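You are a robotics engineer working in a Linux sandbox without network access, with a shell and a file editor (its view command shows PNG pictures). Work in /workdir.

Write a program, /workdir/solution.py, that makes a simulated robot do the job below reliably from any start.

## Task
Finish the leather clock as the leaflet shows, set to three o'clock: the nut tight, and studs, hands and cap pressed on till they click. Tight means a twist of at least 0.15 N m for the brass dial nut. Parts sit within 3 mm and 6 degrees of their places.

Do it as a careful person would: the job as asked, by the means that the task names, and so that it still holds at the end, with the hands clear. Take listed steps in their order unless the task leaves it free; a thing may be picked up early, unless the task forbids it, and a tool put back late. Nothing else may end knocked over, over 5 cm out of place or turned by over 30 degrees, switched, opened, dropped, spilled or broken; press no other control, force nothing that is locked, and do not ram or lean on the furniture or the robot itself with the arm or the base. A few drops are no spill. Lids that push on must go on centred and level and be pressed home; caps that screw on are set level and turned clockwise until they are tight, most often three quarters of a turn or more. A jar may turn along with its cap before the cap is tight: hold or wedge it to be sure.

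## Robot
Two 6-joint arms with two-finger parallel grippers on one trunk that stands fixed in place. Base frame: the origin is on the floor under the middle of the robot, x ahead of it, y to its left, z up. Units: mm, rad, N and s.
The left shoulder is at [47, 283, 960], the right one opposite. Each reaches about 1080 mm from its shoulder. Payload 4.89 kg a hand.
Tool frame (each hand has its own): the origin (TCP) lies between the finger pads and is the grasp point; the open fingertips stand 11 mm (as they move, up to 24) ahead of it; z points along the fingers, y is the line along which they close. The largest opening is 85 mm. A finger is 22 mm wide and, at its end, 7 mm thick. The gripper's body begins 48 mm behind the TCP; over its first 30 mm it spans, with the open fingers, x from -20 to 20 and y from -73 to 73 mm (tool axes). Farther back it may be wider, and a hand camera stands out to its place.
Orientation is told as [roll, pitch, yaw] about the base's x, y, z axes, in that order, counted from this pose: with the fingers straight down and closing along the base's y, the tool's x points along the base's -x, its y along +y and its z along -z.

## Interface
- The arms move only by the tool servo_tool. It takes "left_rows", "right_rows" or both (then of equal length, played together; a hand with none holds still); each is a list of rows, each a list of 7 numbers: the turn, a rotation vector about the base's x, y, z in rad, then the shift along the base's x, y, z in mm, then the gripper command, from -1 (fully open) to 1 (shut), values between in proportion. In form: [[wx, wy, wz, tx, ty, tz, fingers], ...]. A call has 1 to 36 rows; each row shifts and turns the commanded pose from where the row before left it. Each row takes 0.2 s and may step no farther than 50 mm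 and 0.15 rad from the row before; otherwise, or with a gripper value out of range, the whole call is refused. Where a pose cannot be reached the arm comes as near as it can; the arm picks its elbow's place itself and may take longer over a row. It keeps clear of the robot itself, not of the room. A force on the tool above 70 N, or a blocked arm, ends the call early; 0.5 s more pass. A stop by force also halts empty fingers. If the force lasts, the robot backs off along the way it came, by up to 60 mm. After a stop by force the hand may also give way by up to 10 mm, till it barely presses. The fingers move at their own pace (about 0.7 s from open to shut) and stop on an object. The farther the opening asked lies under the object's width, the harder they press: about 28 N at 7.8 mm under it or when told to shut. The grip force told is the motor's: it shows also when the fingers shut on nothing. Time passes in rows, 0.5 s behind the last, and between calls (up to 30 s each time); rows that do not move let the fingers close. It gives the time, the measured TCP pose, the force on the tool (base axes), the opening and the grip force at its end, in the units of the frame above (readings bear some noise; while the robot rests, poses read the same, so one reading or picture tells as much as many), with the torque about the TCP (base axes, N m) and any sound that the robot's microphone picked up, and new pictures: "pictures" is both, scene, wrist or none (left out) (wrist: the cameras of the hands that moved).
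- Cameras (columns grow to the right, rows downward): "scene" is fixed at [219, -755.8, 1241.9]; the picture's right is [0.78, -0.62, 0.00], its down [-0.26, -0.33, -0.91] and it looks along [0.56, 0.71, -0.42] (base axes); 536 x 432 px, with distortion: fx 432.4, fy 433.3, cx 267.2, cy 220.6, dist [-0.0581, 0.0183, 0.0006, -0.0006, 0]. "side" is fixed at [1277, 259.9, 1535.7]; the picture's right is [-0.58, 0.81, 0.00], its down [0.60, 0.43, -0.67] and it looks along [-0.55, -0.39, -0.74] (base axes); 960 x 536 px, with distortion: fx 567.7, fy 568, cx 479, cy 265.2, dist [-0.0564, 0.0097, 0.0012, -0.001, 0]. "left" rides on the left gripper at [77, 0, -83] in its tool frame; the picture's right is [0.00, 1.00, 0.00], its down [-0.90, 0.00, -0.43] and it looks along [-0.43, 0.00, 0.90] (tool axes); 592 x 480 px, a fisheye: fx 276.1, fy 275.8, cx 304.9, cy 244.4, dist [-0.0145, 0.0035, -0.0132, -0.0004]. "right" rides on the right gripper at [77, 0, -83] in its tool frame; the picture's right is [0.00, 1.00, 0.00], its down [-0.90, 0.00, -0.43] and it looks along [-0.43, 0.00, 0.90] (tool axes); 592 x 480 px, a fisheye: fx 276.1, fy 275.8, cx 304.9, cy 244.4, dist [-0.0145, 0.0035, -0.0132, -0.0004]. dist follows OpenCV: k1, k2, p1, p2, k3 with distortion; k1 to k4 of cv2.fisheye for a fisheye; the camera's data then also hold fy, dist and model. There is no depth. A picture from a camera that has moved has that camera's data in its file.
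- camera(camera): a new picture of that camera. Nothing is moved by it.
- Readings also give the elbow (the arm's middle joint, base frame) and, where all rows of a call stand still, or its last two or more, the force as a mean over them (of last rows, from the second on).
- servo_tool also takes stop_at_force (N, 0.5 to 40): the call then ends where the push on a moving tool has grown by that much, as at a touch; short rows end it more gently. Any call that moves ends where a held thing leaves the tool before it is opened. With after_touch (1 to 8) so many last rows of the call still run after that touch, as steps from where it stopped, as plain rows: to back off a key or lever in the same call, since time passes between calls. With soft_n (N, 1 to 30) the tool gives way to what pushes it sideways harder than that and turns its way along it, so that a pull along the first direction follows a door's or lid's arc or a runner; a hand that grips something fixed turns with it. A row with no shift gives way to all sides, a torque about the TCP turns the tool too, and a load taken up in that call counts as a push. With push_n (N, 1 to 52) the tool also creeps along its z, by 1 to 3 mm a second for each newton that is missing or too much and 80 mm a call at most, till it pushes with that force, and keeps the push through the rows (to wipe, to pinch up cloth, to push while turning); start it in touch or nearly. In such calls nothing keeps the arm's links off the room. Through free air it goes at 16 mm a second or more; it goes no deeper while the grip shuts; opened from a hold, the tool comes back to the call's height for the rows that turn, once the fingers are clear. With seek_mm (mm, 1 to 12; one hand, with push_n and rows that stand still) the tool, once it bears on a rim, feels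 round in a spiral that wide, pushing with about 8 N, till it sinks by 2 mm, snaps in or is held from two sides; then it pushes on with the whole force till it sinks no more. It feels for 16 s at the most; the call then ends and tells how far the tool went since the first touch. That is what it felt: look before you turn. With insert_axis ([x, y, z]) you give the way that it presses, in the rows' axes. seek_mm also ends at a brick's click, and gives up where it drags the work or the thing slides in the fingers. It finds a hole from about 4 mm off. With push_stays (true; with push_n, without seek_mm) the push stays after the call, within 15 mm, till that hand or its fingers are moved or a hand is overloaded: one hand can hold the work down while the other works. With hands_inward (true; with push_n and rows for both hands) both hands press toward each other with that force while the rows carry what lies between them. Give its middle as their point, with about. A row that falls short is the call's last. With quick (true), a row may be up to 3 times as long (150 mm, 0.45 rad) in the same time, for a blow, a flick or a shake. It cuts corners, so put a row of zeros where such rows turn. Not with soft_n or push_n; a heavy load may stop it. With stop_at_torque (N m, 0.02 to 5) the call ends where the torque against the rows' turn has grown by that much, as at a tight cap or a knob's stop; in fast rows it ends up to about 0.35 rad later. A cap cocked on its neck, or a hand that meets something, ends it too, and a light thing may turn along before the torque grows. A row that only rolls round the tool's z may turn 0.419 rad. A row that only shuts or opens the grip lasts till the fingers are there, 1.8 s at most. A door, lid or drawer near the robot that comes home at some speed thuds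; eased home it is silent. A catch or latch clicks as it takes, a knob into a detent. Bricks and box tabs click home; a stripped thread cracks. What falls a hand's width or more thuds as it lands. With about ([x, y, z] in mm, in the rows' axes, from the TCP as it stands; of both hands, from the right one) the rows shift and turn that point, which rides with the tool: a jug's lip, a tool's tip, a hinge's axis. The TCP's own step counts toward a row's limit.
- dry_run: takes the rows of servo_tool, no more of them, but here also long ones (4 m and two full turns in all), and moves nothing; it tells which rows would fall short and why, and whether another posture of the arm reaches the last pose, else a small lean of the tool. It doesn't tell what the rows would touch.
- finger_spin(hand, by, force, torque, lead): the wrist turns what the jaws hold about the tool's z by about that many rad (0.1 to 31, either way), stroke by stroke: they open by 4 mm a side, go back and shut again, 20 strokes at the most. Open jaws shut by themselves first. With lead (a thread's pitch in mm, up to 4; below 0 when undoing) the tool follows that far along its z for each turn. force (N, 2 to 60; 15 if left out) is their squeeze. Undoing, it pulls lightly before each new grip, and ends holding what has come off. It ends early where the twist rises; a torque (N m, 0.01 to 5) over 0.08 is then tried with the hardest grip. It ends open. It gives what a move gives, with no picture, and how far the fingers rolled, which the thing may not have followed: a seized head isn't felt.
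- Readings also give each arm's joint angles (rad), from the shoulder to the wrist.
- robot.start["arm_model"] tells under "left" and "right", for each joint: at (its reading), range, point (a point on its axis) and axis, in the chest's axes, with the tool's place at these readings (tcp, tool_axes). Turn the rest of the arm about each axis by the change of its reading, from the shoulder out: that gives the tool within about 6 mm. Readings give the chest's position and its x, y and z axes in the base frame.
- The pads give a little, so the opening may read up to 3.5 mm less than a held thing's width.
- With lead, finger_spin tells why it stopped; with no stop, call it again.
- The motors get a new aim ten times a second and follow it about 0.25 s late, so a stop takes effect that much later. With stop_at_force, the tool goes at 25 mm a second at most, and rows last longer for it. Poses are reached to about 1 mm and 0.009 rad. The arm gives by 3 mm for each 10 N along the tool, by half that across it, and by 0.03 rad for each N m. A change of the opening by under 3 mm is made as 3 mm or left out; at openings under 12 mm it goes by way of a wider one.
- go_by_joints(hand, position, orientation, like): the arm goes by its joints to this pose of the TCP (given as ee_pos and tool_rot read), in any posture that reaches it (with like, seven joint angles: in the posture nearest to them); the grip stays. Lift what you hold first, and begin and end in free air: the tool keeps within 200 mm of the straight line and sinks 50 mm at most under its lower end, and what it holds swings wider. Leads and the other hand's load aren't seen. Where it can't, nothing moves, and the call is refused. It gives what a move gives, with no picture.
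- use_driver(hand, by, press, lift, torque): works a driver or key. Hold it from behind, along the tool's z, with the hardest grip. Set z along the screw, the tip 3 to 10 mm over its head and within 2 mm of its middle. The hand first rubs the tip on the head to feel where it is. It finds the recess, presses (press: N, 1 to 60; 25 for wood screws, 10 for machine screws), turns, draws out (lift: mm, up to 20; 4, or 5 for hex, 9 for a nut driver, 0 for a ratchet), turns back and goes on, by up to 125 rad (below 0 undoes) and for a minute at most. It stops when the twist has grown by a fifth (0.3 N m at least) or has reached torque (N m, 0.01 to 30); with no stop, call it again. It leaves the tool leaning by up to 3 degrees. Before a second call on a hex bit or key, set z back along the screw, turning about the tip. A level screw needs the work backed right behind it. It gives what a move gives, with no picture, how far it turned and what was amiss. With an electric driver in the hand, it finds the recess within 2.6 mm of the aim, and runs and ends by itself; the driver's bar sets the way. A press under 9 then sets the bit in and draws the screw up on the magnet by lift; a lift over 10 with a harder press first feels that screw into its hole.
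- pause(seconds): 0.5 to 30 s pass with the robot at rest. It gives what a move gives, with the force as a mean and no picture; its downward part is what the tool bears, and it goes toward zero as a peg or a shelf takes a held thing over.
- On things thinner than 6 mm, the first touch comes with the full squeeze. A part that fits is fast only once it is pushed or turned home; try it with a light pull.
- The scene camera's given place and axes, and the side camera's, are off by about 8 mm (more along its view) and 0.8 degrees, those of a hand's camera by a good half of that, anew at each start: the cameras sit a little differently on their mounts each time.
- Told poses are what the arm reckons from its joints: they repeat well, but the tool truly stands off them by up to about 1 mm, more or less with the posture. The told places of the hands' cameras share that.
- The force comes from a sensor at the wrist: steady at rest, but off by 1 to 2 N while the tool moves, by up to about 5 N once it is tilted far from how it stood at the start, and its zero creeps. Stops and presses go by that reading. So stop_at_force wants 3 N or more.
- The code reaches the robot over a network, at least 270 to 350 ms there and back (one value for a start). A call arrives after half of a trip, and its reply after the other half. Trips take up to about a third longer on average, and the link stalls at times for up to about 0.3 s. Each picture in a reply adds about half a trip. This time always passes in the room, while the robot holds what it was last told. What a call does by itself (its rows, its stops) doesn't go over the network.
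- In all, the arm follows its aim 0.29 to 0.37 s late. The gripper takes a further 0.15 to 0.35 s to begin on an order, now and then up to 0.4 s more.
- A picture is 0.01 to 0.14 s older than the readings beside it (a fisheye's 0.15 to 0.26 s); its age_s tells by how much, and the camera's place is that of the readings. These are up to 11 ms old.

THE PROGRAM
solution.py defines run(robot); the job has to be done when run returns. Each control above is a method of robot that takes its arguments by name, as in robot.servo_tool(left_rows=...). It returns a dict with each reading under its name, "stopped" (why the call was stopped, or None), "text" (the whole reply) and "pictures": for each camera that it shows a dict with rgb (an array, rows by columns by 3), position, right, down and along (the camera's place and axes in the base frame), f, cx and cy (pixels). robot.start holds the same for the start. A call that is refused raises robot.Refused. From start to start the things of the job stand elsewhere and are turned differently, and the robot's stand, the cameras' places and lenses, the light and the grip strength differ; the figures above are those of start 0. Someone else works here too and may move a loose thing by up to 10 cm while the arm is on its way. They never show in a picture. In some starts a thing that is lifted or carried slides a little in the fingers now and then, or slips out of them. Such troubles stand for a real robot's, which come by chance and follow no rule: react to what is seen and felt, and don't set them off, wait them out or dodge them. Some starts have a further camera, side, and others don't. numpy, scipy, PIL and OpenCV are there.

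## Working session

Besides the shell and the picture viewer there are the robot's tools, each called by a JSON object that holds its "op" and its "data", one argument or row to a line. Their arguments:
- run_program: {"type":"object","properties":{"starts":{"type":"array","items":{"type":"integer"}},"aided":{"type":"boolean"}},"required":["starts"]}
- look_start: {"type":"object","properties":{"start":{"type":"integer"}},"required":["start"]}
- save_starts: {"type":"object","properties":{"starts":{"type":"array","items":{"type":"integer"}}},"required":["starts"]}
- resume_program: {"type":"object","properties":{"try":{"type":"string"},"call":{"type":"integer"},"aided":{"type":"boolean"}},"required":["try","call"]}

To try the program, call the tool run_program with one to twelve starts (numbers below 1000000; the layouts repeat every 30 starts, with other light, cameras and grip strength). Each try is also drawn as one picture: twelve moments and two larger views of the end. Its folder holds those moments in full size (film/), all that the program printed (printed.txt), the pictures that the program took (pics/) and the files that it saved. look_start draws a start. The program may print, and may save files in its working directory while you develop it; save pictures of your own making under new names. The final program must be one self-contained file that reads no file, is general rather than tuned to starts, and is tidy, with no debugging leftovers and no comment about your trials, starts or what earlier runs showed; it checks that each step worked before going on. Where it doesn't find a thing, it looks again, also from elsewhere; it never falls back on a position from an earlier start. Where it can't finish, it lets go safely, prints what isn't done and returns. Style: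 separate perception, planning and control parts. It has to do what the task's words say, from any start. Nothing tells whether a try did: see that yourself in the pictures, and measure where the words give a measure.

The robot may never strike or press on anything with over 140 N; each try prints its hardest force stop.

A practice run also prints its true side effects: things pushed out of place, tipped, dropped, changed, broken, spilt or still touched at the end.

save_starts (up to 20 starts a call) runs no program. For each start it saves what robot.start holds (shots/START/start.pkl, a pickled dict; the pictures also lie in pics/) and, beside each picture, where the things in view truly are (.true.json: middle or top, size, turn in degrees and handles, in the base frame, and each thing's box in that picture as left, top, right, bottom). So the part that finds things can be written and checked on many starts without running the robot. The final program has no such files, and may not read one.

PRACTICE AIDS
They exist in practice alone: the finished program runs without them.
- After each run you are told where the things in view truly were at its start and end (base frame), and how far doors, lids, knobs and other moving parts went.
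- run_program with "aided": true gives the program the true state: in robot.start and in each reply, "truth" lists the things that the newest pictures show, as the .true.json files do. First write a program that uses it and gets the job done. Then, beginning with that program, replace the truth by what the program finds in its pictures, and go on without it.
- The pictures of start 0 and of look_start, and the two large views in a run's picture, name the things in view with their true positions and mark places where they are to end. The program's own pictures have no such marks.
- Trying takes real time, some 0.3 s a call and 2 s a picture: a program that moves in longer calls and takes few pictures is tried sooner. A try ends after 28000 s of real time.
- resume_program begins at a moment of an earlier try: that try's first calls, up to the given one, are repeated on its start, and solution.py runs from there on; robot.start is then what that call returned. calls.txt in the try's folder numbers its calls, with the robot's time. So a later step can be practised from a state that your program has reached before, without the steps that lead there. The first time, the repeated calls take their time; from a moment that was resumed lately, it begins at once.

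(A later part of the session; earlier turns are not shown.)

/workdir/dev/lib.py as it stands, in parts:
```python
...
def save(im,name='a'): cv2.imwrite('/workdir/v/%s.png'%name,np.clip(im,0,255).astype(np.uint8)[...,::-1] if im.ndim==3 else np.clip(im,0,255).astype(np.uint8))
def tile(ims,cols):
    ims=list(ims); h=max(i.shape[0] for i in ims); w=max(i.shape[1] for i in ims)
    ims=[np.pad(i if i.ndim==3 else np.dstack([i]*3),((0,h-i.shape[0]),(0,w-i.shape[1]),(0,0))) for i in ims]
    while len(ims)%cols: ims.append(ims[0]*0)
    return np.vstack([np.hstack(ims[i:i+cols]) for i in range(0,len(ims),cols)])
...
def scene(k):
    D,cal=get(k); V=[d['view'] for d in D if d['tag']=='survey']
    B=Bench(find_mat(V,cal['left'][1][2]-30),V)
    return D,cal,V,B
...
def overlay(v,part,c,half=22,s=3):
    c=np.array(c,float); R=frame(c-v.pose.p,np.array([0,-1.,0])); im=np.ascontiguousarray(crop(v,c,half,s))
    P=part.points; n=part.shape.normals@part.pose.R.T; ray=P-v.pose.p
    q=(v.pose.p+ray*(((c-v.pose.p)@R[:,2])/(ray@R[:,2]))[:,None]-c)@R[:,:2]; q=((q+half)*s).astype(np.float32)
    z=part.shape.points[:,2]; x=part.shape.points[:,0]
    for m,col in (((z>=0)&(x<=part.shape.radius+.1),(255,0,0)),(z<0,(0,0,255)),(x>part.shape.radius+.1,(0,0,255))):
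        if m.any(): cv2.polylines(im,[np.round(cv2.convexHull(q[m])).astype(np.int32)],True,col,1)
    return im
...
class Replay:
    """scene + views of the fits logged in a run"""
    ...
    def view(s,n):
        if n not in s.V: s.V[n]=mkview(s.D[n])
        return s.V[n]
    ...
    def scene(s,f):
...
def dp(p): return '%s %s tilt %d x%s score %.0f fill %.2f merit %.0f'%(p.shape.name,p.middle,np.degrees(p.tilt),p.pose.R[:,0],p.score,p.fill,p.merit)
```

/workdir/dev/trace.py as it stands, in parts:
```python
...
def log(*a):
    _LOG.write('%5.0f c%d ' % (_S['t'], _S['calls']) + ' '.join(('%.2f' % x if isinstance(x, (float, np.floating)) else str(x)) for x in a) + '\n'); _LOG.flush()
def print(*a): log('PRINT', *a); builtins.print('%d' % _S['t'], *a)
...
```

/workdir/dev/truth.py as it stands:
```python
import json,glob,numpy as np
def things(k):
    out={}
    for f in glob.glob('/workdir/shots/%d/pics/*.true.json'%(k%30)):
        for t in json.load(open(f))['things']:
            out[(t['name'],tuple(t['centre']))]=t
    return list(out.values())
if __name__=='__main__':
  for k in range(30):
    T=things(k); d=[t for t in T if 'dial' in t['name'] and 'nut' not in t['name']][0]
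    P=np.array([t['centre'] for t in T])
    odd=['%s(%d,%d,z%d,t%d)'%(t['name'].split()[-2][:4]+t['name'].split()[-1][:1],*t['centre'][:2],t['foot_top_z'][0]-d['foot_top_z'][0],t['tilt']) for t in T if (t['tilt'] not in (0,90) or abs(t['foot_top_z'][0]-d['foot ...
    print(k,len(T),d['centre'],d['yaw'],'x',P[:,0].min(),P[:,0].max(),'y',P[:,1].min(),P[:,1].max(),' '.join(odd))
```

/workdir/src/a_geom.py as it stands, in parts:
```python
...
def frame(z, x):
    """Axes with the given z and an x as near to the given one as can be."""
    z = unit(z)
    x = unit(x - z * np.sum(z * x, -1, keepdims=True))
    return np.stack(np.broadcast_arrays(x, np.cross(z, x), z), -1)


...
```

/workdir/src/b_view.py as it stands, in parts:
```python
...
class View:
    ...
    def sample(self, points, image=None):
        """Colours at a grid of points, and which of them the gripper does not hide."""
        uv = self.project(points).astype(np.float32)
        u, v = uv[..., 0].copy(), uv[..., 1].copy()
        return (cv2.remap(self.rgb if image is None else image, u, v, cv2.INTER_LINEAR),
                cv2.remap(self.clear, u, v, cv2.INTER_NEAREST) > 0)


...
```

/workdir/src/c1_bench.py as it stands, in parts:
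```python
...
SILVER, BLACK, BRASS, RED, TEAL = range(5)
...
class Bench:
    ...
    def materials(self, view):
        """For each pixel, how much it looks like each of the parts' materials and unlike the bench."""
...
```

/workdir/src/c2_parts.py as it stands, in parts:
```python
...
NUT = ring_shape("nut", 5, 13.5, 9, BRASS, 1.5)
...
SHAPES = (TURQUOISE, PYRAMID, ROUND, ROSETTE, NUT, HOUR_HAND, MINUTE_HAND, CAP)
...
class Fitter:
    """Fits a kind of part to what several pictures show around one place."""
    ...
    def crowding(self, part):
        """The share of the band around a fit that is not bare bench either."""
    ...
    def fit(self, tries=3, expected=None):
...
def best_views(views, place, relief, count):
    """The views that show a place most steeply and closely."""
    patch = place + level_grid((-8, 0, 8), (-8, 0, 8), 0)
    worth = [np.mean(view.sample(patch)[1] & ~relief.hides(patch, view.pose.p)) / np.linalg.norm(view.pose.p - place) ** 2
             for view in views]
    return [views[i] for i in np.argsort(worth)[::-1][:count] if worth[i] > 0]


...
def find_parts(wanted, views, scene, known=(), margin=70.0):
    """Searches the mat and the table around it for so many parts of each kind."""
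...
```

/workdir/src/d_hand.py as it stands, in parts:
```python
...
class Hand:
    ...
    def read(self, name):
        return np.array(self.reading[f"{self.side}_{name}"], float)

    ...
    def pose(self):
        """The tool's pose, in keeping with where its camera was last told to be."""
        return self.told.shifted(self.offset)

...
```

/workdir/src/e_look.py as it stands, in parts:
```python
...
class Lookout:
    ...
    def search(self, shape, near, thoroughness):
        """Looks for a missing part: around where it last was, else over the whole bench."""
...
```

{"op": "run_program", "data": {
  "starts": [1,18,0,2,4,7,11,12,19,20,22,28],
  "aided": true
}}

```text
start 1: the program ran to its end; ended at 2958 s after 1125 calls; force stops 0; side effects: stamp h was pushed out of place; picture: runs/022_start1/film.png
truly, at the start (base frame, mm): leather clock dial middle [822.0, -131.0, 778.0], turned -92.0 degrees; leather rosette middle [667.0, 78.0, 748.0], turned 100.0 degrees; turquoise stud middle [859.0, 20.0, 753.0], turned 106.0 degrees; round silver stud middle [975.0, -221.0, 752.0], turned -102.0 degrees; round silver stud middle [694.0, -274.0, 752.0], turned 154.0 degrees; black pyramid stud middle [943.0, -352.0, 754.0], turned 92.0 degrees; round silver stud middle [813.0, 80.0, 752.0], turned 45.0 degrees; round silver stud middle [944.0, -465.0, 752.0], turned 17.0 degrees; black pyramid stud middle [938.0, 220.0, 754.0], turned 129.0 degrees; round silver stud middle [806.0, -406.0, 752.0], turned 80.0 degrees; round silver stud middle [959.0, 64.0, 752.0], turned 158.0 degrees; black pyramid stud middle [680.0, -350.0, 754.0], turned -24.0 degrees; round silver stud middle [775.0, 196.0, 752.0], turned -64.0 degrees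; round silver stud middle [791.0, -331.0, 752.0], turned 163.0 degrees; brass dial nut middle [732.0, 62.0, 748.0], turned 29.0 degrees; short hour hand middle [634.0, -131.0, 748.0], turned -147.0 degrees
truly, at the end (base frame, mm): leather clock dial middle [823.0, -131.0, 778.0], turned -92.0 degrees; leather rosette middle [812.0, -130.0, 777.0], turned 88.0 degrees; turquoise stud middle [897.0, -134.0, 776.0], turned 143.0 degrees; round silver stud middle [887.0, -90.0, 775.0], turned 162.0 degrees; round silver stud middle [736.0, -171.0, 775.0], turned 106.0 degrees; black pyramid stud middle [809.0, -217.0, 776.0], turned 86.0 degrees; round silver stud middle [884.0, -176.0, 775.0], turned 120.0 degrees; round silver stud middle [857.0, -58.0, 775.0], turned 121.0 degrees; black pyramid stud middle [815.0, -45.0, 776.0], turned 88.0 degrees; round silver stud middle [766.0, -204.0, 775.0], turned -166.0 degrees; round silver stud middle [739.0, -85.0, 775.0], turned -179.0 degrees; black pyramid stud middle [726.0, -128.0, 776.0], turned -2.0 degrees; round silver stud middle [771.0, -55.0, 775.0], turned -123.0 degrees; round silver stud middle [852.0, -207.0, 775.0], turned 150.0 degrees; brass dial nut middle [732.0, 62.0, 748.0], turned 29.0 degrees; short hour hand middle [634.0, -131.0, 748.0], turned -147.0 degrees
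682 round stud at 2 o'clock: the round stud is no longer where it was; trying again
1887 round stud at 11 o'clock: the round stud is no longer where it was; trying again
2114 nut: the fingers met something; trying again
2153 nut: the fingers met something; trying again
2242 nut: the fingers met something; trying again
2295 nut: the nut is no longer where it was; trying again
2321 nut: the nut is no longer where it was; trying again
2357 nut: the fingers met something; trying again
2402 nut: the fingers met something; trying again
2429 nut: the nut is no longer where it was; trying again
2459 nut: the nut is no longer where it was; trying again
2490 nut: the nut is no longer where it was; trying again
2525 nut: the nut is no longer where it was; trying again
2565 nut: the nut is no longer where it was; trying again
2608 nut: the fingers met something; trying again
2669 nut: the fingers met something; trying again
2709 nut: the fingers met something; trying again
2748 nut: the fingers met something; trying again
2939 nut: it would not go in; trying again
2939 Giving up: the nut could not be put on. Not done: nut, hour hand, minute hand, cap.

start 18: the program ran to its end; ended at 2464 s after 838 calls; force stops 0; side effects: none; picture: runs/022_start18/film.png
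truly, at the start (base frame, mm): leather clock dial middle [791.0, -29.0, 778.0], turned -91.0 degrees; leather rosette middle [932.0, 309.0, 748.0], turned 63.0 degrees; turquoise stud middle [669.0, 232.0, 755.0], turned -160.0 degrees; round silver stud middle [940.0, -33.0, 752.0], turned -142.0 degrees; round silver stud middle [936.0, -382.0, 752.0], turned 86.0 degrees; black pyramid stud middle [627.0, -220.0, 754.0], turned -176.0 degrees; round silver stud middle [759.0, 336.0, 752.0], turned -113.0 degrees; round silver stud middle [811.0, -174.0, 752.0], turned -144.0 degrees; black pyramid stud middle [922.0, 106.0, 754.0], turned -95.0 degrees; round silver stud middle [940.0, -180.0, 752.0], turned -127.0 degrees; round silver stud middle [676.0, 316.0, 752.0], turned 132.0 degrees; black pyramid stud middle [716.0, -192.0, 754.0], turned -166.0 degrees; round silver stud middle [921.0, 201.0, 752.0], turned -179.0 degrees; round silver stud middle [878.0, -173.0, 752.0], turned 154.0 degrees; brass dial nut middle [755.0, 262.0, 748.0], turned -137.0 degrees; short hour hand middle [627.0, -289.0, 748.0], turned 132.0 degrees
truly, at the end (base frame, mm): leather clock dial middle [756.0, 12.0, 778.0], turned -91.0 degrees; leather rosette middle [744.0, 12.0, 777.0], turned 61.0 degrees; turquoise stud middle [831.0, 11.0, 776.0], turned -122.0 degrees; round silver stud middle [787.0, -63.0, 775.0], turned 168.0 degrees; round silver stud middle [820.0, 54.0, 775.0], turned -178.0 degrees; black pyramid stud middle [746.0, 98.0, 776.0], turned 179.0 degrees; round silver stud middle [789.0, 86.0, 775.0], turned -122.0 degrees; round silver stud middle [701.0, -62.0, 775.0], turned -119.0 degrees; black pyramid stud middle [744.0, -74.0, 776.0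], turned -92.0 degrees; round silver stud middle [671.0, 56.0, 775.0], turned -107.0 degrees; round silver stud middle [703.0, 87.0, 775.0], turned -107.0 degrees; black pyramid stud middle [659.0, 13.0, 776.0], turned 178.0 degrees; round silver stud middle [819.0, -32.0, 775.0], turned -129.0 degrees; round silver stud middle [670.0, -30.0, 775.0], turned -122.0 degrees; brass dial nut middle [745.0, 12.0, 785.0], turned 174.0 degrees; short hour hand middle [744.0, -10.0, 795.0], turned -92.0 degrees
2459 The clock is finished and set to three o'clock.

start 0: the simulator could not run this start; take another

start 2: the program did not end by itself; ended at 153 s after 77 calls; force stops 0; side effects: none; picture: runs/022_start2/film.png
truly, at the start (base frame, mm): leather clock dial middle [814.0, -65.0, 778.0], turned -89.0 degrees; leather rosette middle [672.0, 227.0, 748.0], turned 94.0 degrees; turquoise stud middle [798.0, 131.0, 755.0], turned -125.0 degrees; round silver stud middle [949.0, 304.0, 752.0], turned -9.0 degrees; round silver stud middle [819.0, -216.0, 752.0], turned -67.0 degrees; black pyramid stud middle [936.0, -210.0, 754.0], turned -177.0 degrees; round silver stud middle [937.0, 137.0, 752.0], turned 77.0 degrees; round silver stud middle [758.0, -329.0, 752.0], turned 36.0 degrees; black pyramid stud middle [782.0, 192.0, 754.0], turned 89.0 degrees; round silver stud middle [658.0, -110.0, 752.0], turned 67.0 degrees; round silver stud middle [838.0, 77.0, 752.0], turned 26.0 degrees; black pyramid stud middle [865.0, -196.0, 753.0], turned 167.0 degrees; round silver stud middle [727.0, 328.0, 745.0], turned -160.0 degrees; round silver stud middle [692.0, -381.0, 752.0], turned -176.0 degrees; brass dial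 nut middle [644.0, 114.0, 748.0], turned 49.0 degrees; short hour hand middle [697.0, -317.0, 748.0], turned 164.0 degrees
truly, at the end (base frame, mm): leather clock dial middle [814.0, -65.0, 778.0], turned -89.0 degrees; leather rosette middle [672.0, 227.0, 748.0], turned 94.0 degrees; turquoise stud middle [798.0, 131.0, 755.0], turned -125.0 degrees; round silver stud middle [949.0, 304.0, 752.0], turned -9.0 degrees; round silver stud middle [819.0, -216.0, 752.0], turned -67.0 degrees; black pyramid stud middle [936.0, -210.0, 754.0], turned -177.0 degrees; round silver stud middle [937.0, 137.0, 752.0], turned 77.0 degrees; round silver stud middle [758.0, -329.0, 752.0], turned 36.0 degrees; black pyramid stud middle [782.0, 192.0, 754.0], turned 89.0 degrees; round silver stud middle [658.0, -110.0, 752.0], turned 67.0 degrees; round silver stud middle [838.0, 77.0, 752.0], turned 26.0 degrees; black pyramid stud middle [865.0, -196.0, 753.0], turned 167.0 degrees; round silver stud middle [727.0, 328.0, 745.0], turned -160.0 degrees; round silver stud middle [692.0, -381.0, 752.0], turned -176.0 degrees; brass dial nut middle [644.0, 114.0, 748.0], turned 49.0 degrees; short hour hand middle [697.0, -317.0, 748.0], turned 164.0 degrees

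start 4: the program did not end by itself; ended at 156 s after 79 calls; force stops 0; side effects: none; picture: runs/022_start4/film.png
truly, at the start (base frame, mm): leather clock dial middle [810.0, -104.0, 778.0], turned 88.0 degrees; leather rosette middle [614.0, -17.0, 746.0], turned -70.0 degrees; turquoise stud middle [755.0, 42.0, 755.0], turned -153.0 degrees; round silver stud middle [736.0, 177.0, 752.0], turned 97.0 degrees; round silver stud middle [654.0, -369.0, 752.0], turned 72.0 degrees; black pyramid stud middle [788.0, -494.0, 754.0], turned 113.0 degrees; round silver stud middle [696.0, 218.0, 752.0], turned -58.0 degrees; round silver stud middle [652.0, -455.0, 752.0], turned -87.0 degrees; black pyramid stud middle [940.0, 68.0, 753.0], turned -97.0 degrees; round silver stud middle [863.0, -509.0, 752.0], turned -28.0 degrees; round silver stud middle [935.0, 169.0, 752.0], turned -144.0 degrees; black pyramid stud middle [733.0, -529.0, 743.0], turned -111.0 degrees; round silver stud middle [686.0, 141.0, 752.0], turned 177.0 degrees; round silver stud middle [921.0, -474.0, 752.0], turned 8.0 degrees; brass dial nut middle [762.0, 98.0, 748.0], turned 71.0 degrees; short hour hand middle [609.0, -296.0, 748.0], turned 112.0 degrees
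truly, at the end (base frame, mm): leather clock dial middle [810.0, -104.0, 778.0], turned 88.0 degrees; leather rosette middle [614.0, -17.0, 746.0], turned -70.0 degrees; turquoise stud middle [755.0, 42.0, 755.0], turned -153.0 degrees; round silver stud middle [736.0, 177.0, 752.0], turned 97.0 degrees; round silver stud middle [654.0, -369.0, 752.0], turned 72.0 degrees; black pyramid stud middle [788.0, -494.0, 754.0], turned 113.0 degrees; round silver stud middle [696.0, 218.0, 752.0], turned -58.0 degrees; round silver stud middle [652.0, -455.0, 752.0], turned -87.0 degrees; black pyramid stud middle [940.0, 68.0, 753.0], turned -97.0 degrees; round silver stud middle [863.0, -509.0, 752.0], turned -28.0 degrees; round silver stud middle [935.0, 169.0, 752.0], turned -144.0 degrees; black pyramid stud middle [733.0, -529.0, 743.0], turned -111.0 degrees; round silver stud middle [686.0, 141.0, 752.0], turned 177.0 degrees; round silver stud middle [921.0, -474.0, 752.0], turned 8.0 degrees; brass dial nut middle [762.0, 98.0, 748.0], turned 71.0 degrees; short hour hand middle [609.0, -296.0, 748.0], turned 112.0 degrees

start 7: the program did not end by itself; ended at 239 s after 77 calls; force stops 0; side effects: none; picture: runs/022_start7/film.png
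truly, at the start (base frame, mm): leather clock dial middle [806.0, 66.0, 778.0], turned -91.0 degrees; leather rosette middle [651.0, 231.0, 748.0], turned -13.0 degrees; turquoise stud middle [846.0, 384.0, 753.0], turned -127.0 degrees; round silver stud middle [833.0, -82.0, 752.0], turned 133.0 degrees; round silver stud middle [924.0, -138.0, 752.0], turned 141.0 degrees; black pyramid stud middle [954.0, -97.0, 754.0], turned -108.0 degrees; round silver stud middle [893.0, 417.0, 752.0], turned 143.0 degrees; round silver stud middle [669.0, -275.0, 752.0], turned 128.0 degrees; black pyramid stud middle [776.0, 253.0, 754.0], turned -26.0 degrees; round silver stud middle [963.0, 33.0, 752.0], turned -180.0 degrees; round silver stud middle [964.0, 411.0, 752.0], turned -177.0 degrees; black pyramid stud middle [925.0, -301.0, 754.0], turned -89.0 degrees; round silver stud middle [792.0, 346.0, 754.0], turned 151.0 degrees; round silver stud middle [780.0, -287.0, 752.0], turned -134.0 degrees; brass dial nut middle [706.0, 416.0, 748.0], turned -147.0 degrees; short hour hand middle [610.0, 65.0, 739.0], turned 112.0 degrees
truly, at the end (base frame, mm): leather clock dial middle [806.0, 66.0, 778.0], turned -91.0 degrees; leather rosette middle [651.0, 231.0, 748.0], turned -13.0 degrees; turquoise stud middle [846.0, 384.0, 753.0], turned -127.0 degrees; round silver stud middle [833.0, -82.0, 752.0], turned 133.0 degrees; round silver stud middle [924.0, -138.0, 752.0], turned 141.0 degrees; black pyramid stud middle [954.0, -97.0, 754.0], turned -108.0 degrees; round silver stud middle [893.0, 417.0, 752.0], turned 143.0 degrees; round silver stud middle [669.0, -275.0, 752.0], turned 128.0 degrees; black pyramid stud middle [776.0, 253.0, 754.0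], turned -26.0 degrees; round silver stud middle [963.0, 33.0, 752.0], turned -180.0 degrees; round silver stud middle [964.0, 411.0, 752.0], turned -177.0 degrees; black pyramid stud middle [925.0, -301.0, 754.0], turned -89.0 degrees; round silver stud middle [792.0, 346.0, 754.0], turned 151.0 degrees; round silver stud middle [780.0, -287.0, 752.0], turned -134.0 degrees; brass dial nut middle [706.0, 416.0, 748.0], turned -147.0 degrees; short hour hand middle [610.0, 65.0, 739.0], turned 112.0 degrees

start 11: the simulator could not run this start; take another

start 12: the program did not end by itself; ended at 243 s after 77 calls; force stops 0; side effects: none; picture: runs/022_start12/film.png
truly, at the start (base frame, mm): leather clock dial middle [853.0, -123.0, 778.0], turned 89.0 degrees; leather rosette middle [713.0, 219.0, 748.0], turned -20.0 degrees; turquoise stud middle [958.0, 20.0, 755.0], turned -18.0 degrees; round silver stud middle [775.0, 87.0, 752.0], turned 112.0 degrees; round silver stud middle [796.0, -407.0, 752.0], turned -97.0 degrees; black pyramid stud middle [669.0, -290.0, 754.0], turned -161.0 degrees; round silver stud middle [681.0, 164.0, 752.0], turned 83.0 degrees; round silver stud middle [865.0, -452.0, 752.0], turned 59.0 degrees; black pyramid stud middle [828.0, 155.0, 752.0], turned 15.0 degrees; round silver stud middle [671.0, -429.0, 752.0], turned -173.0 degrees; round silver stud middle [813.0, 225.0, 752.0], turned 171.0 degrees; black pyramid stud middle [909.0, -444.0, 754.0], turned -116.0 degrees; round silver stud middle [964.0, 229.0, 752.0], turned 79.0 degrees; round silver stud middle [724.0, -338.0, 752.0], turned 105.0 degrees; brass dial nut middle [786.0, 43.0, 748.0], turned 18.0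 degrees; short hour hand middle [643.0, -84.0, 748.0], turned 99.0 degrees
truly, at the end (base frame, mm): leather clock dial middle [853.0, -123.0, 778.0], turned 89.0 degrees; leather rosette middle [713.0, 219.0, 748.0], turned -20.0 degrees; turquoise stud middle [958.0, 20.0, 755.0], turned -18.0 degrees; round silver stud middle [775.0, 87.0, 752.0], turned 112.0 degrees; round silver stud middle [796.0, -407.0, 752.0], turned -97.0 degrees; black pyramid stud middle [669.0, -290.0, 754.0], turned -161.0 degrees; round silver stud middle [681.0, 164.0, 752.0], turned 83.0 degrees; round silver stud middle [865.0, -452.0, 752.0], turned 59.0 degrees; black pyramid stud middle [828.0, 155.0, 752.0], turned 15.0 degrees; round silver stud middle [671.0, -429.0, 752.0], turned -173.0 degrees; round silver stud middle [813.0, 225.0, 752.0], turned 171.0 degrees; black pyramid stud middle [909.0, -444.0, 754.0], turned -116.0 degrees; round silver stud middle [964.0, 229.0, 752.0], turned 79.0 degrees; round silver stud middle [724.0, -338.0, 752.0], turned 105.0 degrees; brass dial nut middle [786.0, 43.0, 748.0], turned 18.0 degrees; short hour hand middle [643.0, -84.0, 748.0], turned 99.0 degrees

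start 19: the simulator could not run this start; take another

start 20: the program did not end by itself; ended at 158 s after 77 calls; force stops 0; side effects: none; picture: runs/022_start20/film.png
truly, at the start (base frame, mm): leather clock dial middle [794.0, 12.0, 778.0], turned -90.0 degrees; leather rosette middle [880.0, 358.0, 748.0], turned -50.0 degrees; turquoise stud middle [675.0, 361.0, 755.0], turned -178.0 degrees; round silver stud middle [770.0, -139.0, 752.0], turned -20.0 degrees; round silver stud middle [819.0, -349.0, 752.0], turned 89.0 degrees; black pyramid stud middle [703.0, -401.0, 744.0], turned -82.0 degrees; round silver stud middle [814.0, 350.0, 752.0], turned 114.0 degrees; round silver stud middle [866.0, -137.0, 752.0], turned -8.0 degrees; black pyramid stud middle [926.0, 212.0, 754.0], turned 174.0 degrees; round silver stud middle [734.0, -297.0, 752.0], turned -1.0 degrees; round silver stud middle [992.0, 99.0, 743.0], turned -154.0 degrees; black pyramid stud middle [920.0, -143.0, 754.0], turned 149.0 degrees; round silver stud middle [712.0, 356.0, 752.0], turned 75.0 degrees; round silver stud middle [636.0, -163.0, 752.0], turned 136.0 degrees; brass dial nut middle [716.0, 187.0, 748.0], turned 57.0 degrees; short hour hand middle [682.0, -301.0, 748.0], turned 93.0 degrees
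truly, at the end (base frame, mm): leather clock dial middle [794.0, 12.0, 778.0], turned -90.0 degrees; leather rosette middle [880.0, 358.0, 748.0], turned -50.0 degrees; turquoise stud middle [675.0, 361.0, 755.0], turned -178.0 degrees; round silver stud middle [770.0, -139.0, 752.0], turned -20.0 degrees; round silver stud middle [819.0, -349.0, 752.0], turned 89.0 degrees; black pyramid stud middle [703.0, -401.0, 744.0], turned -82.0 degrees; round silver stud middle [814.0, 350.0, 752.0], turned 114.0 degrees; round silver stud middle [866.0, -137.0, 752.0], turned -8.0 degrees; black pyramid stud middle [926.0, 212.0, 754.0], turned 174.0 degrees; round silver stud middle [734.0, -297.0, 752.0], turned -1.0 degrees; round silver stud middle [992.0, 99.0, 743.0], turned -154.0 degrees; black pyramid stud middle [920.0, -143.0, 754.0], turned 149.0 degrees; round silver stud middle [712.0, 356.0, 752.0], turned 75.0 degrees; round silver stud middle [636.0, -163.0, 752.0], turned 136.0 degrees; brass dial nut middle [716.0, 187.0, 748.0], turned 57.0 degrees; short hour hand middle [682.0, -301.0, 748.0], turned 93.0 degrees

start 22: the program did not end by itself; ended at 167 s after 77 calls; force stops 0; side effects: none; picture: runs/022_start22/film.png
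truly, at the start (base frame, mm): leather clock dial middle [818.0, -147.0, 778.0], turned -89.0 degrees; leather rosette middle [748.0, 225.0, 747.0], turned 61.0 degrees; turquoise stud middle [972.0, -156.0, 755.0], turned 17.0 degrees; round silver stud middle [640.0, 96.0, 752.0], turned -20.0 degrees; round silver stud middle [859.0, -504.0, 752.0], turned 21.0 degrees; black pyramid stud middle [940.0, -554.0, 744.0], turned 169.0 degrees; round silver stud middle [944.0, 16.0, 752.0], turned 25.0 degrees; round silver stud middle [714.0, -456.0, 752.0], turned -16.0 degrees; black pyramid stud middle [842.0, 197.0, 754.0], turned 63.0 degrees; round silver stud middle [793.0, -416.0, 752.0], turned 49.0 degrees; round silver stud middle [654.0, -95.0, 752.0], turned 11.0 degrees; black pyramid stud middle [809.0, -290.0, 754.0], turned 13.0 degrees; round silver stud middle [744.0, 66.0, 752.0], turned 45.0 degrees; round silver stud middle [967.0, -373.0, 752.0], turned -43.0 degrees; brass dial nut middle [629.0, 36.0, 744.0], turned -97.0 degrees; short hour hand middle [733.0, -364.0, 748.0], turned -172.0 degrees
truly, at the end (base frame, mm): leather clock dial middle [819.0, -102.0, 778.0], turned -89.0 degrees; leather rosette middle [748.0, 225.0, 747.0], turned 61.0 degrees; turquoise stud middle [972.0, -156.0, 755.0], turned 17.0 degrees; round silver stud middle [643.0, 94.0, 752.0], turned -46.0 degrees; round silver stud middle [862.0, -502.0, 752.0], turned 35.0 degrees; black pyramid stud middle [940.0, -554.0, 744.0], turned 169.0 degrees; round silver stud middle [947.0, 17.0, 752.0], turned 13.0 degrees; round silver stud middle [716.0, -459.0, 752.0], turned -59.0 degrees; black pyramid stud middle [842.0, 197.0, 754.0], turned 63.0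 degrees; round silver stud middle [796.0, -413.0, 752.0], turned 34.0 degrees; round silver stud middle [658.0, -93.0, 752.0], turned 25.0 degrees; black pyramid stud middle [809.0, -290.0, 754.0], turned 13.0 degrees; round silver stud middle [746.0, 70.0, 752.0], turned 65.0 degrees; round silver stud middle [970.0, -374.0, 752.0], turned -24.0 degrees; brass dial nut middle [629.0, 36.0, 744.0], turned -97.0 degrees; short hour hand middle [733.0, -364.0, 748.0], turned -172.0 degrees

start 28: the program ran to its end; ended at 3461 s after 1186 calls; force stops 0; side effects: none; picture: runs/022_start28/film.png
truly, at the start (base frame, mm): leather clock dial middle [830.0, -58.0, 778.0], turned 9.0 degrees; leather rosette middle [649.0, 36.0, 748.0], turned -18.0 degrees; turquoise stud middle [843.0, 366.0, 746.0], turned -11.0 degrees; round silver stud middle [795.0, 293.0, 752.0], turned -95.0 degrees; round silver stud middle [634.0, -122.0, 752.0], turned 66.0 degrees; black pyramid stud middle [600.0, -277.0, 744.0], turned 10.0 degrees; round silver stud middle [750.0, 355.0, 743.0], turned -25.0 degrees; round silver stud middle [787.0, -356.0, 752.0], turned -70.0 degrees; black pyramid stud middle [924.0, 165.0, 754.0], turned 105.0 degrees; round silver stud middle [773.0, -279.0, 752.0], turned -24.0 degrees; round silver stud middle [979.0, 147.0, 743.0], turned 5.0 degrees; black pyramid stud middle [690.0, -246.0, 754.0], turned -114.0 degrees; round silver stud middle [640.0, 150.0, 752.0], turned 179.0 degrees; round silver stud middle [793.0, -252.0, 754.0], turned -163.0 degrees; brass dial nut middle [624.0, 232.0, 748.0], turned 17.0 degrees; short hour hand middle [687.0, -300.0, 748.0], turned -139.0 degrees
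truly, at the end (base frame, mm): leather clock dial middle [830.0, -57.0, 778.0], turned 10.0 degrees; leather rosette middle [832.0, -67.0, 777.0], turned -50.0 degrees; turquoise stud middle [817.0, 17.0, 776.0], turned 70.0 degrees; round silver stud middle [765.0, -122.0, 775.0], turned 153.0 degrees; round silver stud middle [861.0, 13.0, 775.0], turned 166.0 degrees; black pyramid stud middle [747.0, -82.0, 776.0], turned 9.0 degrees; round silver stud middle [751.0, -37.0, 775.0], turned 35.0 degrees; round silver stud middle [777.0, -1.0, 775.0], turned -40.0 degrees; black pyramid stud middle [916.0, -53.0, 776.0], turned 100.0 degrees; round silver stud middle [801.0, -148.0, 775.0], turned 119.0 degrees; round silver stud middle [898.0, -13.0, 775.0], turned -7.0 degrees; black pyramid stud middle [846.0, -152.0, 776.0], turned -80.0 degrees; round silver stud middle [886.0, -134.0, 775.0], turned 148.0 degrees; round silver stud middle [912.0, -97.0, 775.0], turned 9.0 degrees; brass dial nut middle [831.0, -67.0, 785.0], turned -10.0 degrees; short hour hand middle [853.0, -64.0, 795.0], turned 10.0 degrees
1665 round stud at 2 o'clock: it would not go in; trying again
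3455 The clock is finished and set to three o'clock.
```

```bash
cd /workdir; for k in 2 4 7 22; do ls runs/022_start$k | tr '\n' ' '; echo; tail -3 runs/022_start$k/printed.txt; tail -2 runs/022_start$k/log.txt; done; free -m; cat /sys/fs/cgroup/memory.max /sys/fs/cgroup/memory.peak /sys/fs/cgroup/memory.events 2>/dev/null; dmesg 2>/dev/null | tail -3; grep KNOWN runs/022_start*/log.txt; sed -n '/SEAT nut/,$p' runs/022_start1/log.txt | cut -c1-150 | head -30
```

```text
calls.txt film film.png log.txt pics printed.txt solution.py 
  113 c52     follow  err [ 1.5 -0.8 -2.2] tool [0.  1.7 2.2] dF [-0.4 -1.1  0.1] 
  153 c77   find_dial [804.7 -64.1 773.3] 0.91 v37
calls.txt film film.png log.txt pics printed.txt solution.py 
  156 c79   find_dial [ 819.5 -104.5  772.7] 178.50 v38
calls.txt film film.png log.txt pics printed.txt solution.py 
  108 c51     follow  err [-0.5 -1.6  1.2] tool [ 0.5 -1.6 -1.2] dF [0.7 0.8 0. ] 
  238 c77   find_dial [796.5  64.6 773.3] 359.47 v37
calls.txt film film.png log.txt pics printed.txt solution.py 
   38 c14     follow  err [ 1.  -2.1 -1.4] tool [-1.  -2.1  1.4] dF [ 0.3  2.  -0.8] 
  166 c77   find_dial [ 806.1 -102.1  773.3] 1.15 v37
               total        used        free      shared  buff/cache   available
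Mem:            3984         349        3452          13         410        3635
Swap:              0           0           0
runs/022_start1/log.txt:  201 c77 KNOWN 17 dial [ 810.6 -129.8  773.9] 357.97 mat [ 645.4 -124.4  743.9] -2.02 edge 585.40 real 966
runs/022_start18/log.txt:  201 c77 KNOWN 17 dial [744.5  13.3 773.4] 359.30 mat [614.6 -26.5 743.4] -0.53 edge 585.60 real 974
runs/022_start28/log.txt:  242 c77 KNOWN 17 dial [832.9 -69.8 773.1] 99.45 mat [623.1 -50.3 743.1] 1.64 edge 586.06 real 1009
 2081 c770 SEAT nut real 2404
 2100 c777   fit nut [872.4 277.6 740.1] tilt 0 b173 fill 0.32 merit 85 moved 1.6 truth d[-140.4 -215.6    7.9] tilt 0 v214
 2100 c777   move left cost 2.53 risk 0.47 el 89 lean 0 w 27.00 35.00 rest [684.4 129.4 744.5] tilt 0 
 2107 c780   last look [-0.9 -0.1  0. ] offset [-0.3 -0.4  0.5] v215
 2113 c782     follow 5 err [ 0.3 -0.   8.5] tool [ 0.1  0.2 -8.5] dF [0.2 0.2 0.7] STOP
 2115 c783 PRINT nut: the fingers met something; trying again
 2119 c785   find_dial [ 811.5 -131.   773.9] 357.88 v216
 2134 c791   fit nut [867.1 276.2 745.5] tilt 43 b26 fill 0.45 merit 132 moved 7.7 truth d[-135.1 -214.2    2.5] tilt 0 v219
 2134 c791   move left cost 3.47 risk 0.76 el 86 lean 40 w 27.00 35.00 rest [681.7  54.4 745.5] tilt 0 
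 2143 c794   last look [-0.7  0.3  0. ] offset [-0.1  0.1  0.5] v220
 2151 c797     follow 5 err [-0.5 -0.4  2.6] tool [ 0.7 -0.2 -2.5] dF [-0.5 -0.5 -1.3] STOP
 2153 c798 PRINT nut: the fingers met something; trying again
 2157 c800   find_dial [ 811.7 -130.8  773.9] 358.00 v221
 2173 c806   fit nut [870.3 277.2 740.1] tilt 0 b0 fill 0.36 merit 97 moved 6.3 truth d[-138.3 -215.2    7.9] tilt 0 v224
 2173 c806   move left cost 2.55 risk 0.48 el 89 lean 0 w 27.00 35.00 rest [756.7  51.8 744.5] tilt 0 
 2180 c809   last look [-1.7  0.3  0. ] offset [-0.3 -0.2  0.6] v225
 2192 c814   held [-0.   0.  26.3] vs plan [-0.   0.  -0.2] w 24.50
 2202 c817     follow 4 err [-0.1  0.2  7.7] tool [-0.1  0.2 -7.7] dF [-0.2  0.6  2.3] STOP
 2225 c826   fit nut [756.2  53.3 748.6] tilt 0 b70 fill 0.52 merit 190 moved 1.6 truth d[-24.2   8.7  -0.6] tilt 0 v228
 2225 c826   move right cost 0.73 risk 0.46 el 89 lean 0 w 27.00 35.00 seat 
 2232 c829   last look [-0.3  0.8  0. ] offset [-0.7  0.7 -0.3] v229
 2240 c832     follow 5 err [ 0.2 -0.1  7.5] tool [ 0.2 -0.2 -7.5] dF [-0.2  0.2  1.7] STOP
 2242 c833 PRINT nut: the fingers met something; trying again
 2245 c835   find_dial [ 811.8 -129.6  773.9] 358.12 v230
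 2260 c841   fit nut [750.2  56.3 754.2] tilt 17 b31 fill 0.49 merit 77 moved 8.8 truth d[-18.2   5.7  -6.2] tilt 0 v233
 2283 c848   fit nut [755.9  50.5 750.5] tilt 26 b48 fill 0.47 merit 155 moved 9.0 truth d[-23.9  11.5  -2.5] tilt 0 v236
 2283 c848   move left cost 3.10 risk 0.88 el 63 lean 0 w 27.00 35.00 rest [681.7  54.4 744.6] tilt 0 
 2295 c851 PRINT nut: the nut is no longer where it was; trying again
 2299 c853   find_dial [ 812.  -130.8  773.9] 358.07 v238
 2313 c859   fit nut [754.7  51.4 750.3] tilt 26 b65 fill 0.46 merit 115 moved 1.6 truth d[-22.7  10.6  -2.3] tilt 0 v241
```

```bash
cd /workdir && cat > dev/r5.py <<'EOF'
exec(open('/workdir/dev/lib.py').read())
import resource
def rss(): return resource.getrusage(resource.RUSAGE_SELF).ru_maxrss//1024
R=Replay('022_start1'); print('loaded',rss())
sc,part,views=R.scene(R.F[0]); V=[R.view(n) for n in range(12,36)]
ims=[]
for c in ([732,62,751.],[872,277,742.]):
    c=np.array(c); vs=best_views(V,c,sc.screen,5); p=Fitter(NUT,c,vs,sc,[],6.).fit(2); print(dp(p),'crowd',Fitter(NUT,c,vs,sc,[],6.).crowding(p))
    ims+=[overlay(v,p,c,30,3) for v in vs]
    for v in vs:
        m=sc.materials(v); Rr=frame(c-v.pose.p,np.array([0,-1.,0])); a=np.arange(-30,30,1/3); mm=v.sample(c+a[None,:,None]*Rr[:,0]+a[:,None,None]*Rr[:,1],m)[0]
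        ims.append(255*np.dstack([mm[...,BRASS],mm[...,SILVER],mm[...,BLACK]]))
save(tile(ims,5)); print(rss())
import cProfile,pstats
pr=cProfile.Profile(); pr.enable(); t=time.time()
F=find_parts({s:s.count for s in SHAPES},V,sc); pr.disable()
print(time.time()-t,rss()); print([dp(p) for p in F if p.shape is NUT])
pstats.Stats(pr).sort_stats('tottime').print_stats(8)
EOF
python dev/r5.py | cut -c1-160 | grep -v '^$'
```

```text
loaded 116
nut [731.1   62.49 748.61] tilt 0 x[-0.12 -0.99 -0.  ] score 260 fill 0.37 merit 139 crowd 0.016360671225126695
nut [871.12 278.72 740.11] tilt 0 x[-0.99 -0.1  -0.  ] score 339 fill 0.49 merit 203 crowd 0.22242895265522825
341
54.08016800880432 1314
['nut [870.98 278.62 740.11] tilt 0 x[1.   0.08 0.  ] score 339 fill 0.49 merit 151']
         1858391 function calls in 54.080 seconds
   Ordered by: internal time
   List reduced from 257 to 8 due to restriction <8>
   ncalls  tottime  percall  cumtime  percall filename:lineno(function)
       78   14.015    0.180   25.642    0.329 /workdir/src/c2_parts.py:216(first_guesses)
     9830   12.136    0.001   16.900    0.002 /workdir/src/c2_parts.py:161(outline)
   112317    5.748    0.000    5.748    0.000 {method 'astype' of 'numpy.ndarray' objects}
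    14792    3.696    0.000    3.696    0.000 {remap}
     1888    1.925    0.001   17.988    0.010 /workdir/src/c2_parts.py:186(scores)
    95395    1.388    0.000    1.388    0.000 {built-in method numpy.array}
    22384    1.325    0.000    2.280    0.000 /workdir/src/c1_bench.py:32(at)
```

View /workdir/v/a.png

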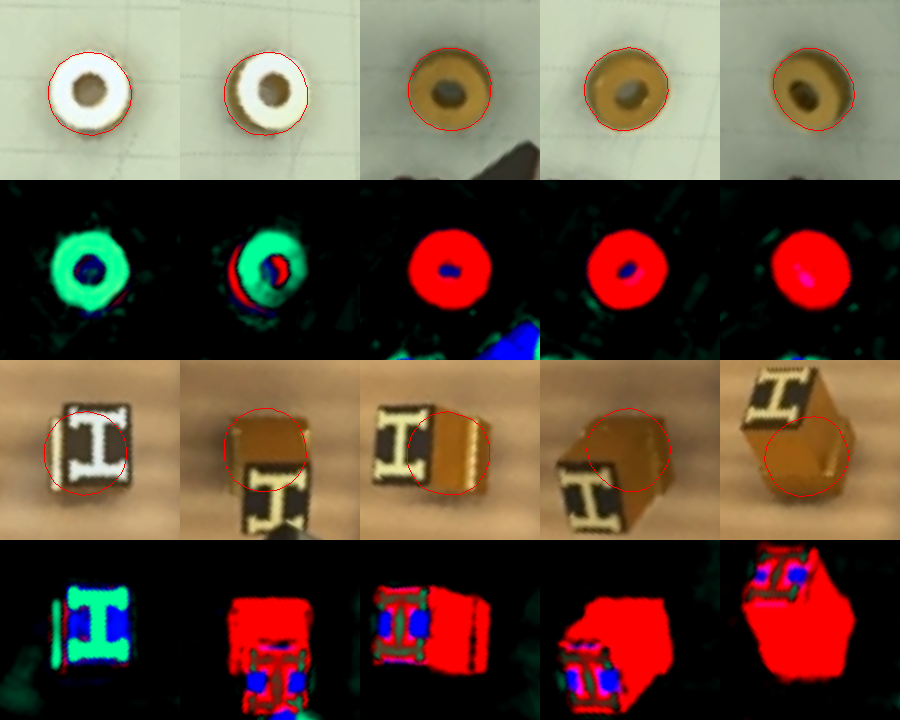

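```bash
cd /workdir && cat > dev/r6.py <<'EOF'
exec(open('/workdir/dev/lib.py').read())
R=Replay('022_start1'); sc,part,views=R.scene(R.F[0]); V=[R.view(n) for n in range(12,36)]
c=np.array([731,62.5,752.5])
for v in best_views(V,c,sc.screen,3): print(v.sample(c+np.array([[[9,0,0],[0,9,0],[25,0,0]]]))[0][0].tolist(), np.percentile(v.rgb,99.9,axis=(0,1)))
import re,collections
S=collections.defaultdict(list)
for f in glob.glob('/workdir/runs/02[0-2]_*/log.txt'):
    for l in open(f):
        m=re.search(r'fit ([a-z ]+) \[\s*(\S+)\s+(\S+)\s+([\d.]+)\s*\] tilt (\d+) b\S+ fill (\S+) merit (\S+) moved (\S+) (truth d\[([^\]]*)\])?',l)
        if m:
            ok='?' if not m[10] else 'T' if np.linalg.norm([float(x) for x in m[10].split()][:2])<6 else 'F'
            S[m[1],ok,'low' if float(m[4])<746 else 'mat'].append((float(m[6]),int(m[7])))
for k in sorted(S): a=np.array(S[k]); print(k,len(a),'fill',np.sort(a[:,0])[:7] if k[1]!='F' else np.sort(a[:,0])[::-1][:7],'merit',np.percentile(a[:,1],[0,50,100]))
EOF
python dev/r6.py
```

```text
[[240.23828125, 251.931640625, 252.673828125], [237.01171875, 250.0234375, 252.0], [202.9453125, 214.9453125, 185.9453125]] [243. 250. 248.]
[[236.953125, 245.1875, 242.84375], [236.26953125, 243.45703125, 238.2890625], [199.0, 209.09375, 180.0625]] [236. 245. 225.]
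[[140.34765625, 109.455078125, 44.451171875], [141.046875, 108.0, 40.921875], [147.943359375, 157.943359375, 135.943359375]] [232. 230. 205.]
('cap', '?', 'mat') 3 fill [0.87 0.92 0.92] merit [165. 175. 176.]
('hour hand', 'T', 'mat') 7 fill [0.9  0.97 0.98 1.   1.   1.08 1.16] merit [458. 540. 630.]
('minute hand', '?', 'low') 5 fill [0.15 0.31 0.32 0.32 1.07] merit [  0.   0. 584.]
('minute hand', '?', 'mat') 11 fill [-0.83 -0.76  0.09  0.75  0.95  1.1   1.11] merit [  0. 625. 675.]
('nut', 'F', 'low') 3 fill [0.45 0.36 0.32] merit [ 85.  97. 132.]
('nut', 'F', 'mat') 17 fill [0.62 0.58 0.57 0.57 0.56 0.54 0.53] merit [ 44. 137. 197.]
('nut', 'T', 'mat') 8 fill [0.87 0.91 0.96 0.97 0.99 0.99 1.01] merit [579. 642. 663.]
('pyramid stud', 'F', 'mat') 1 fill [-0.9] merit [0. 0. 0.]
('pyramid stud', 'T', 'low') 3 fill [0.65 0.71 0.81] merit [218. 279. 322.]
('pyramid stud', 'T', 'mat') 30 fill [0.73 0.85 0.86 0.92 0.92 0.93 0.95] merit [253.  402.5 441. ]
('rosette', 'T', 'mat') 10 fill [0.84 0.85 0.86 0.86 0.87 0.87 0.87] merit [1913. 2029. 2071.]
('round stud', 'F', 'mat') 3 fill [-0.43 -0.58 -0.73] merit [0. 0. 0.]
('round stud', 'T', 'low') 15 fill [0.61 0.66 0.74 0.77 0.94 0.94 0.95] merit [ 67. 120. 257.]
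('round stud', 'T', 'mat') 173 fill [0.25 0.34 0.58 0.6  0.63 0.64 0.65] merit [ 11. 112. 198.]
('turquoise stud', 'T', 'low') 8 fill [1.16 1.18 1.18 1.2  1.22 1.23 1.25] merit [231.  443.5 471. ]
('turquoise stud', 'T', 'mat') 21 fill [0.59 0.6  0.61 0.61 0.62 0.66 0.75] merit [176. 288. 380.]
```

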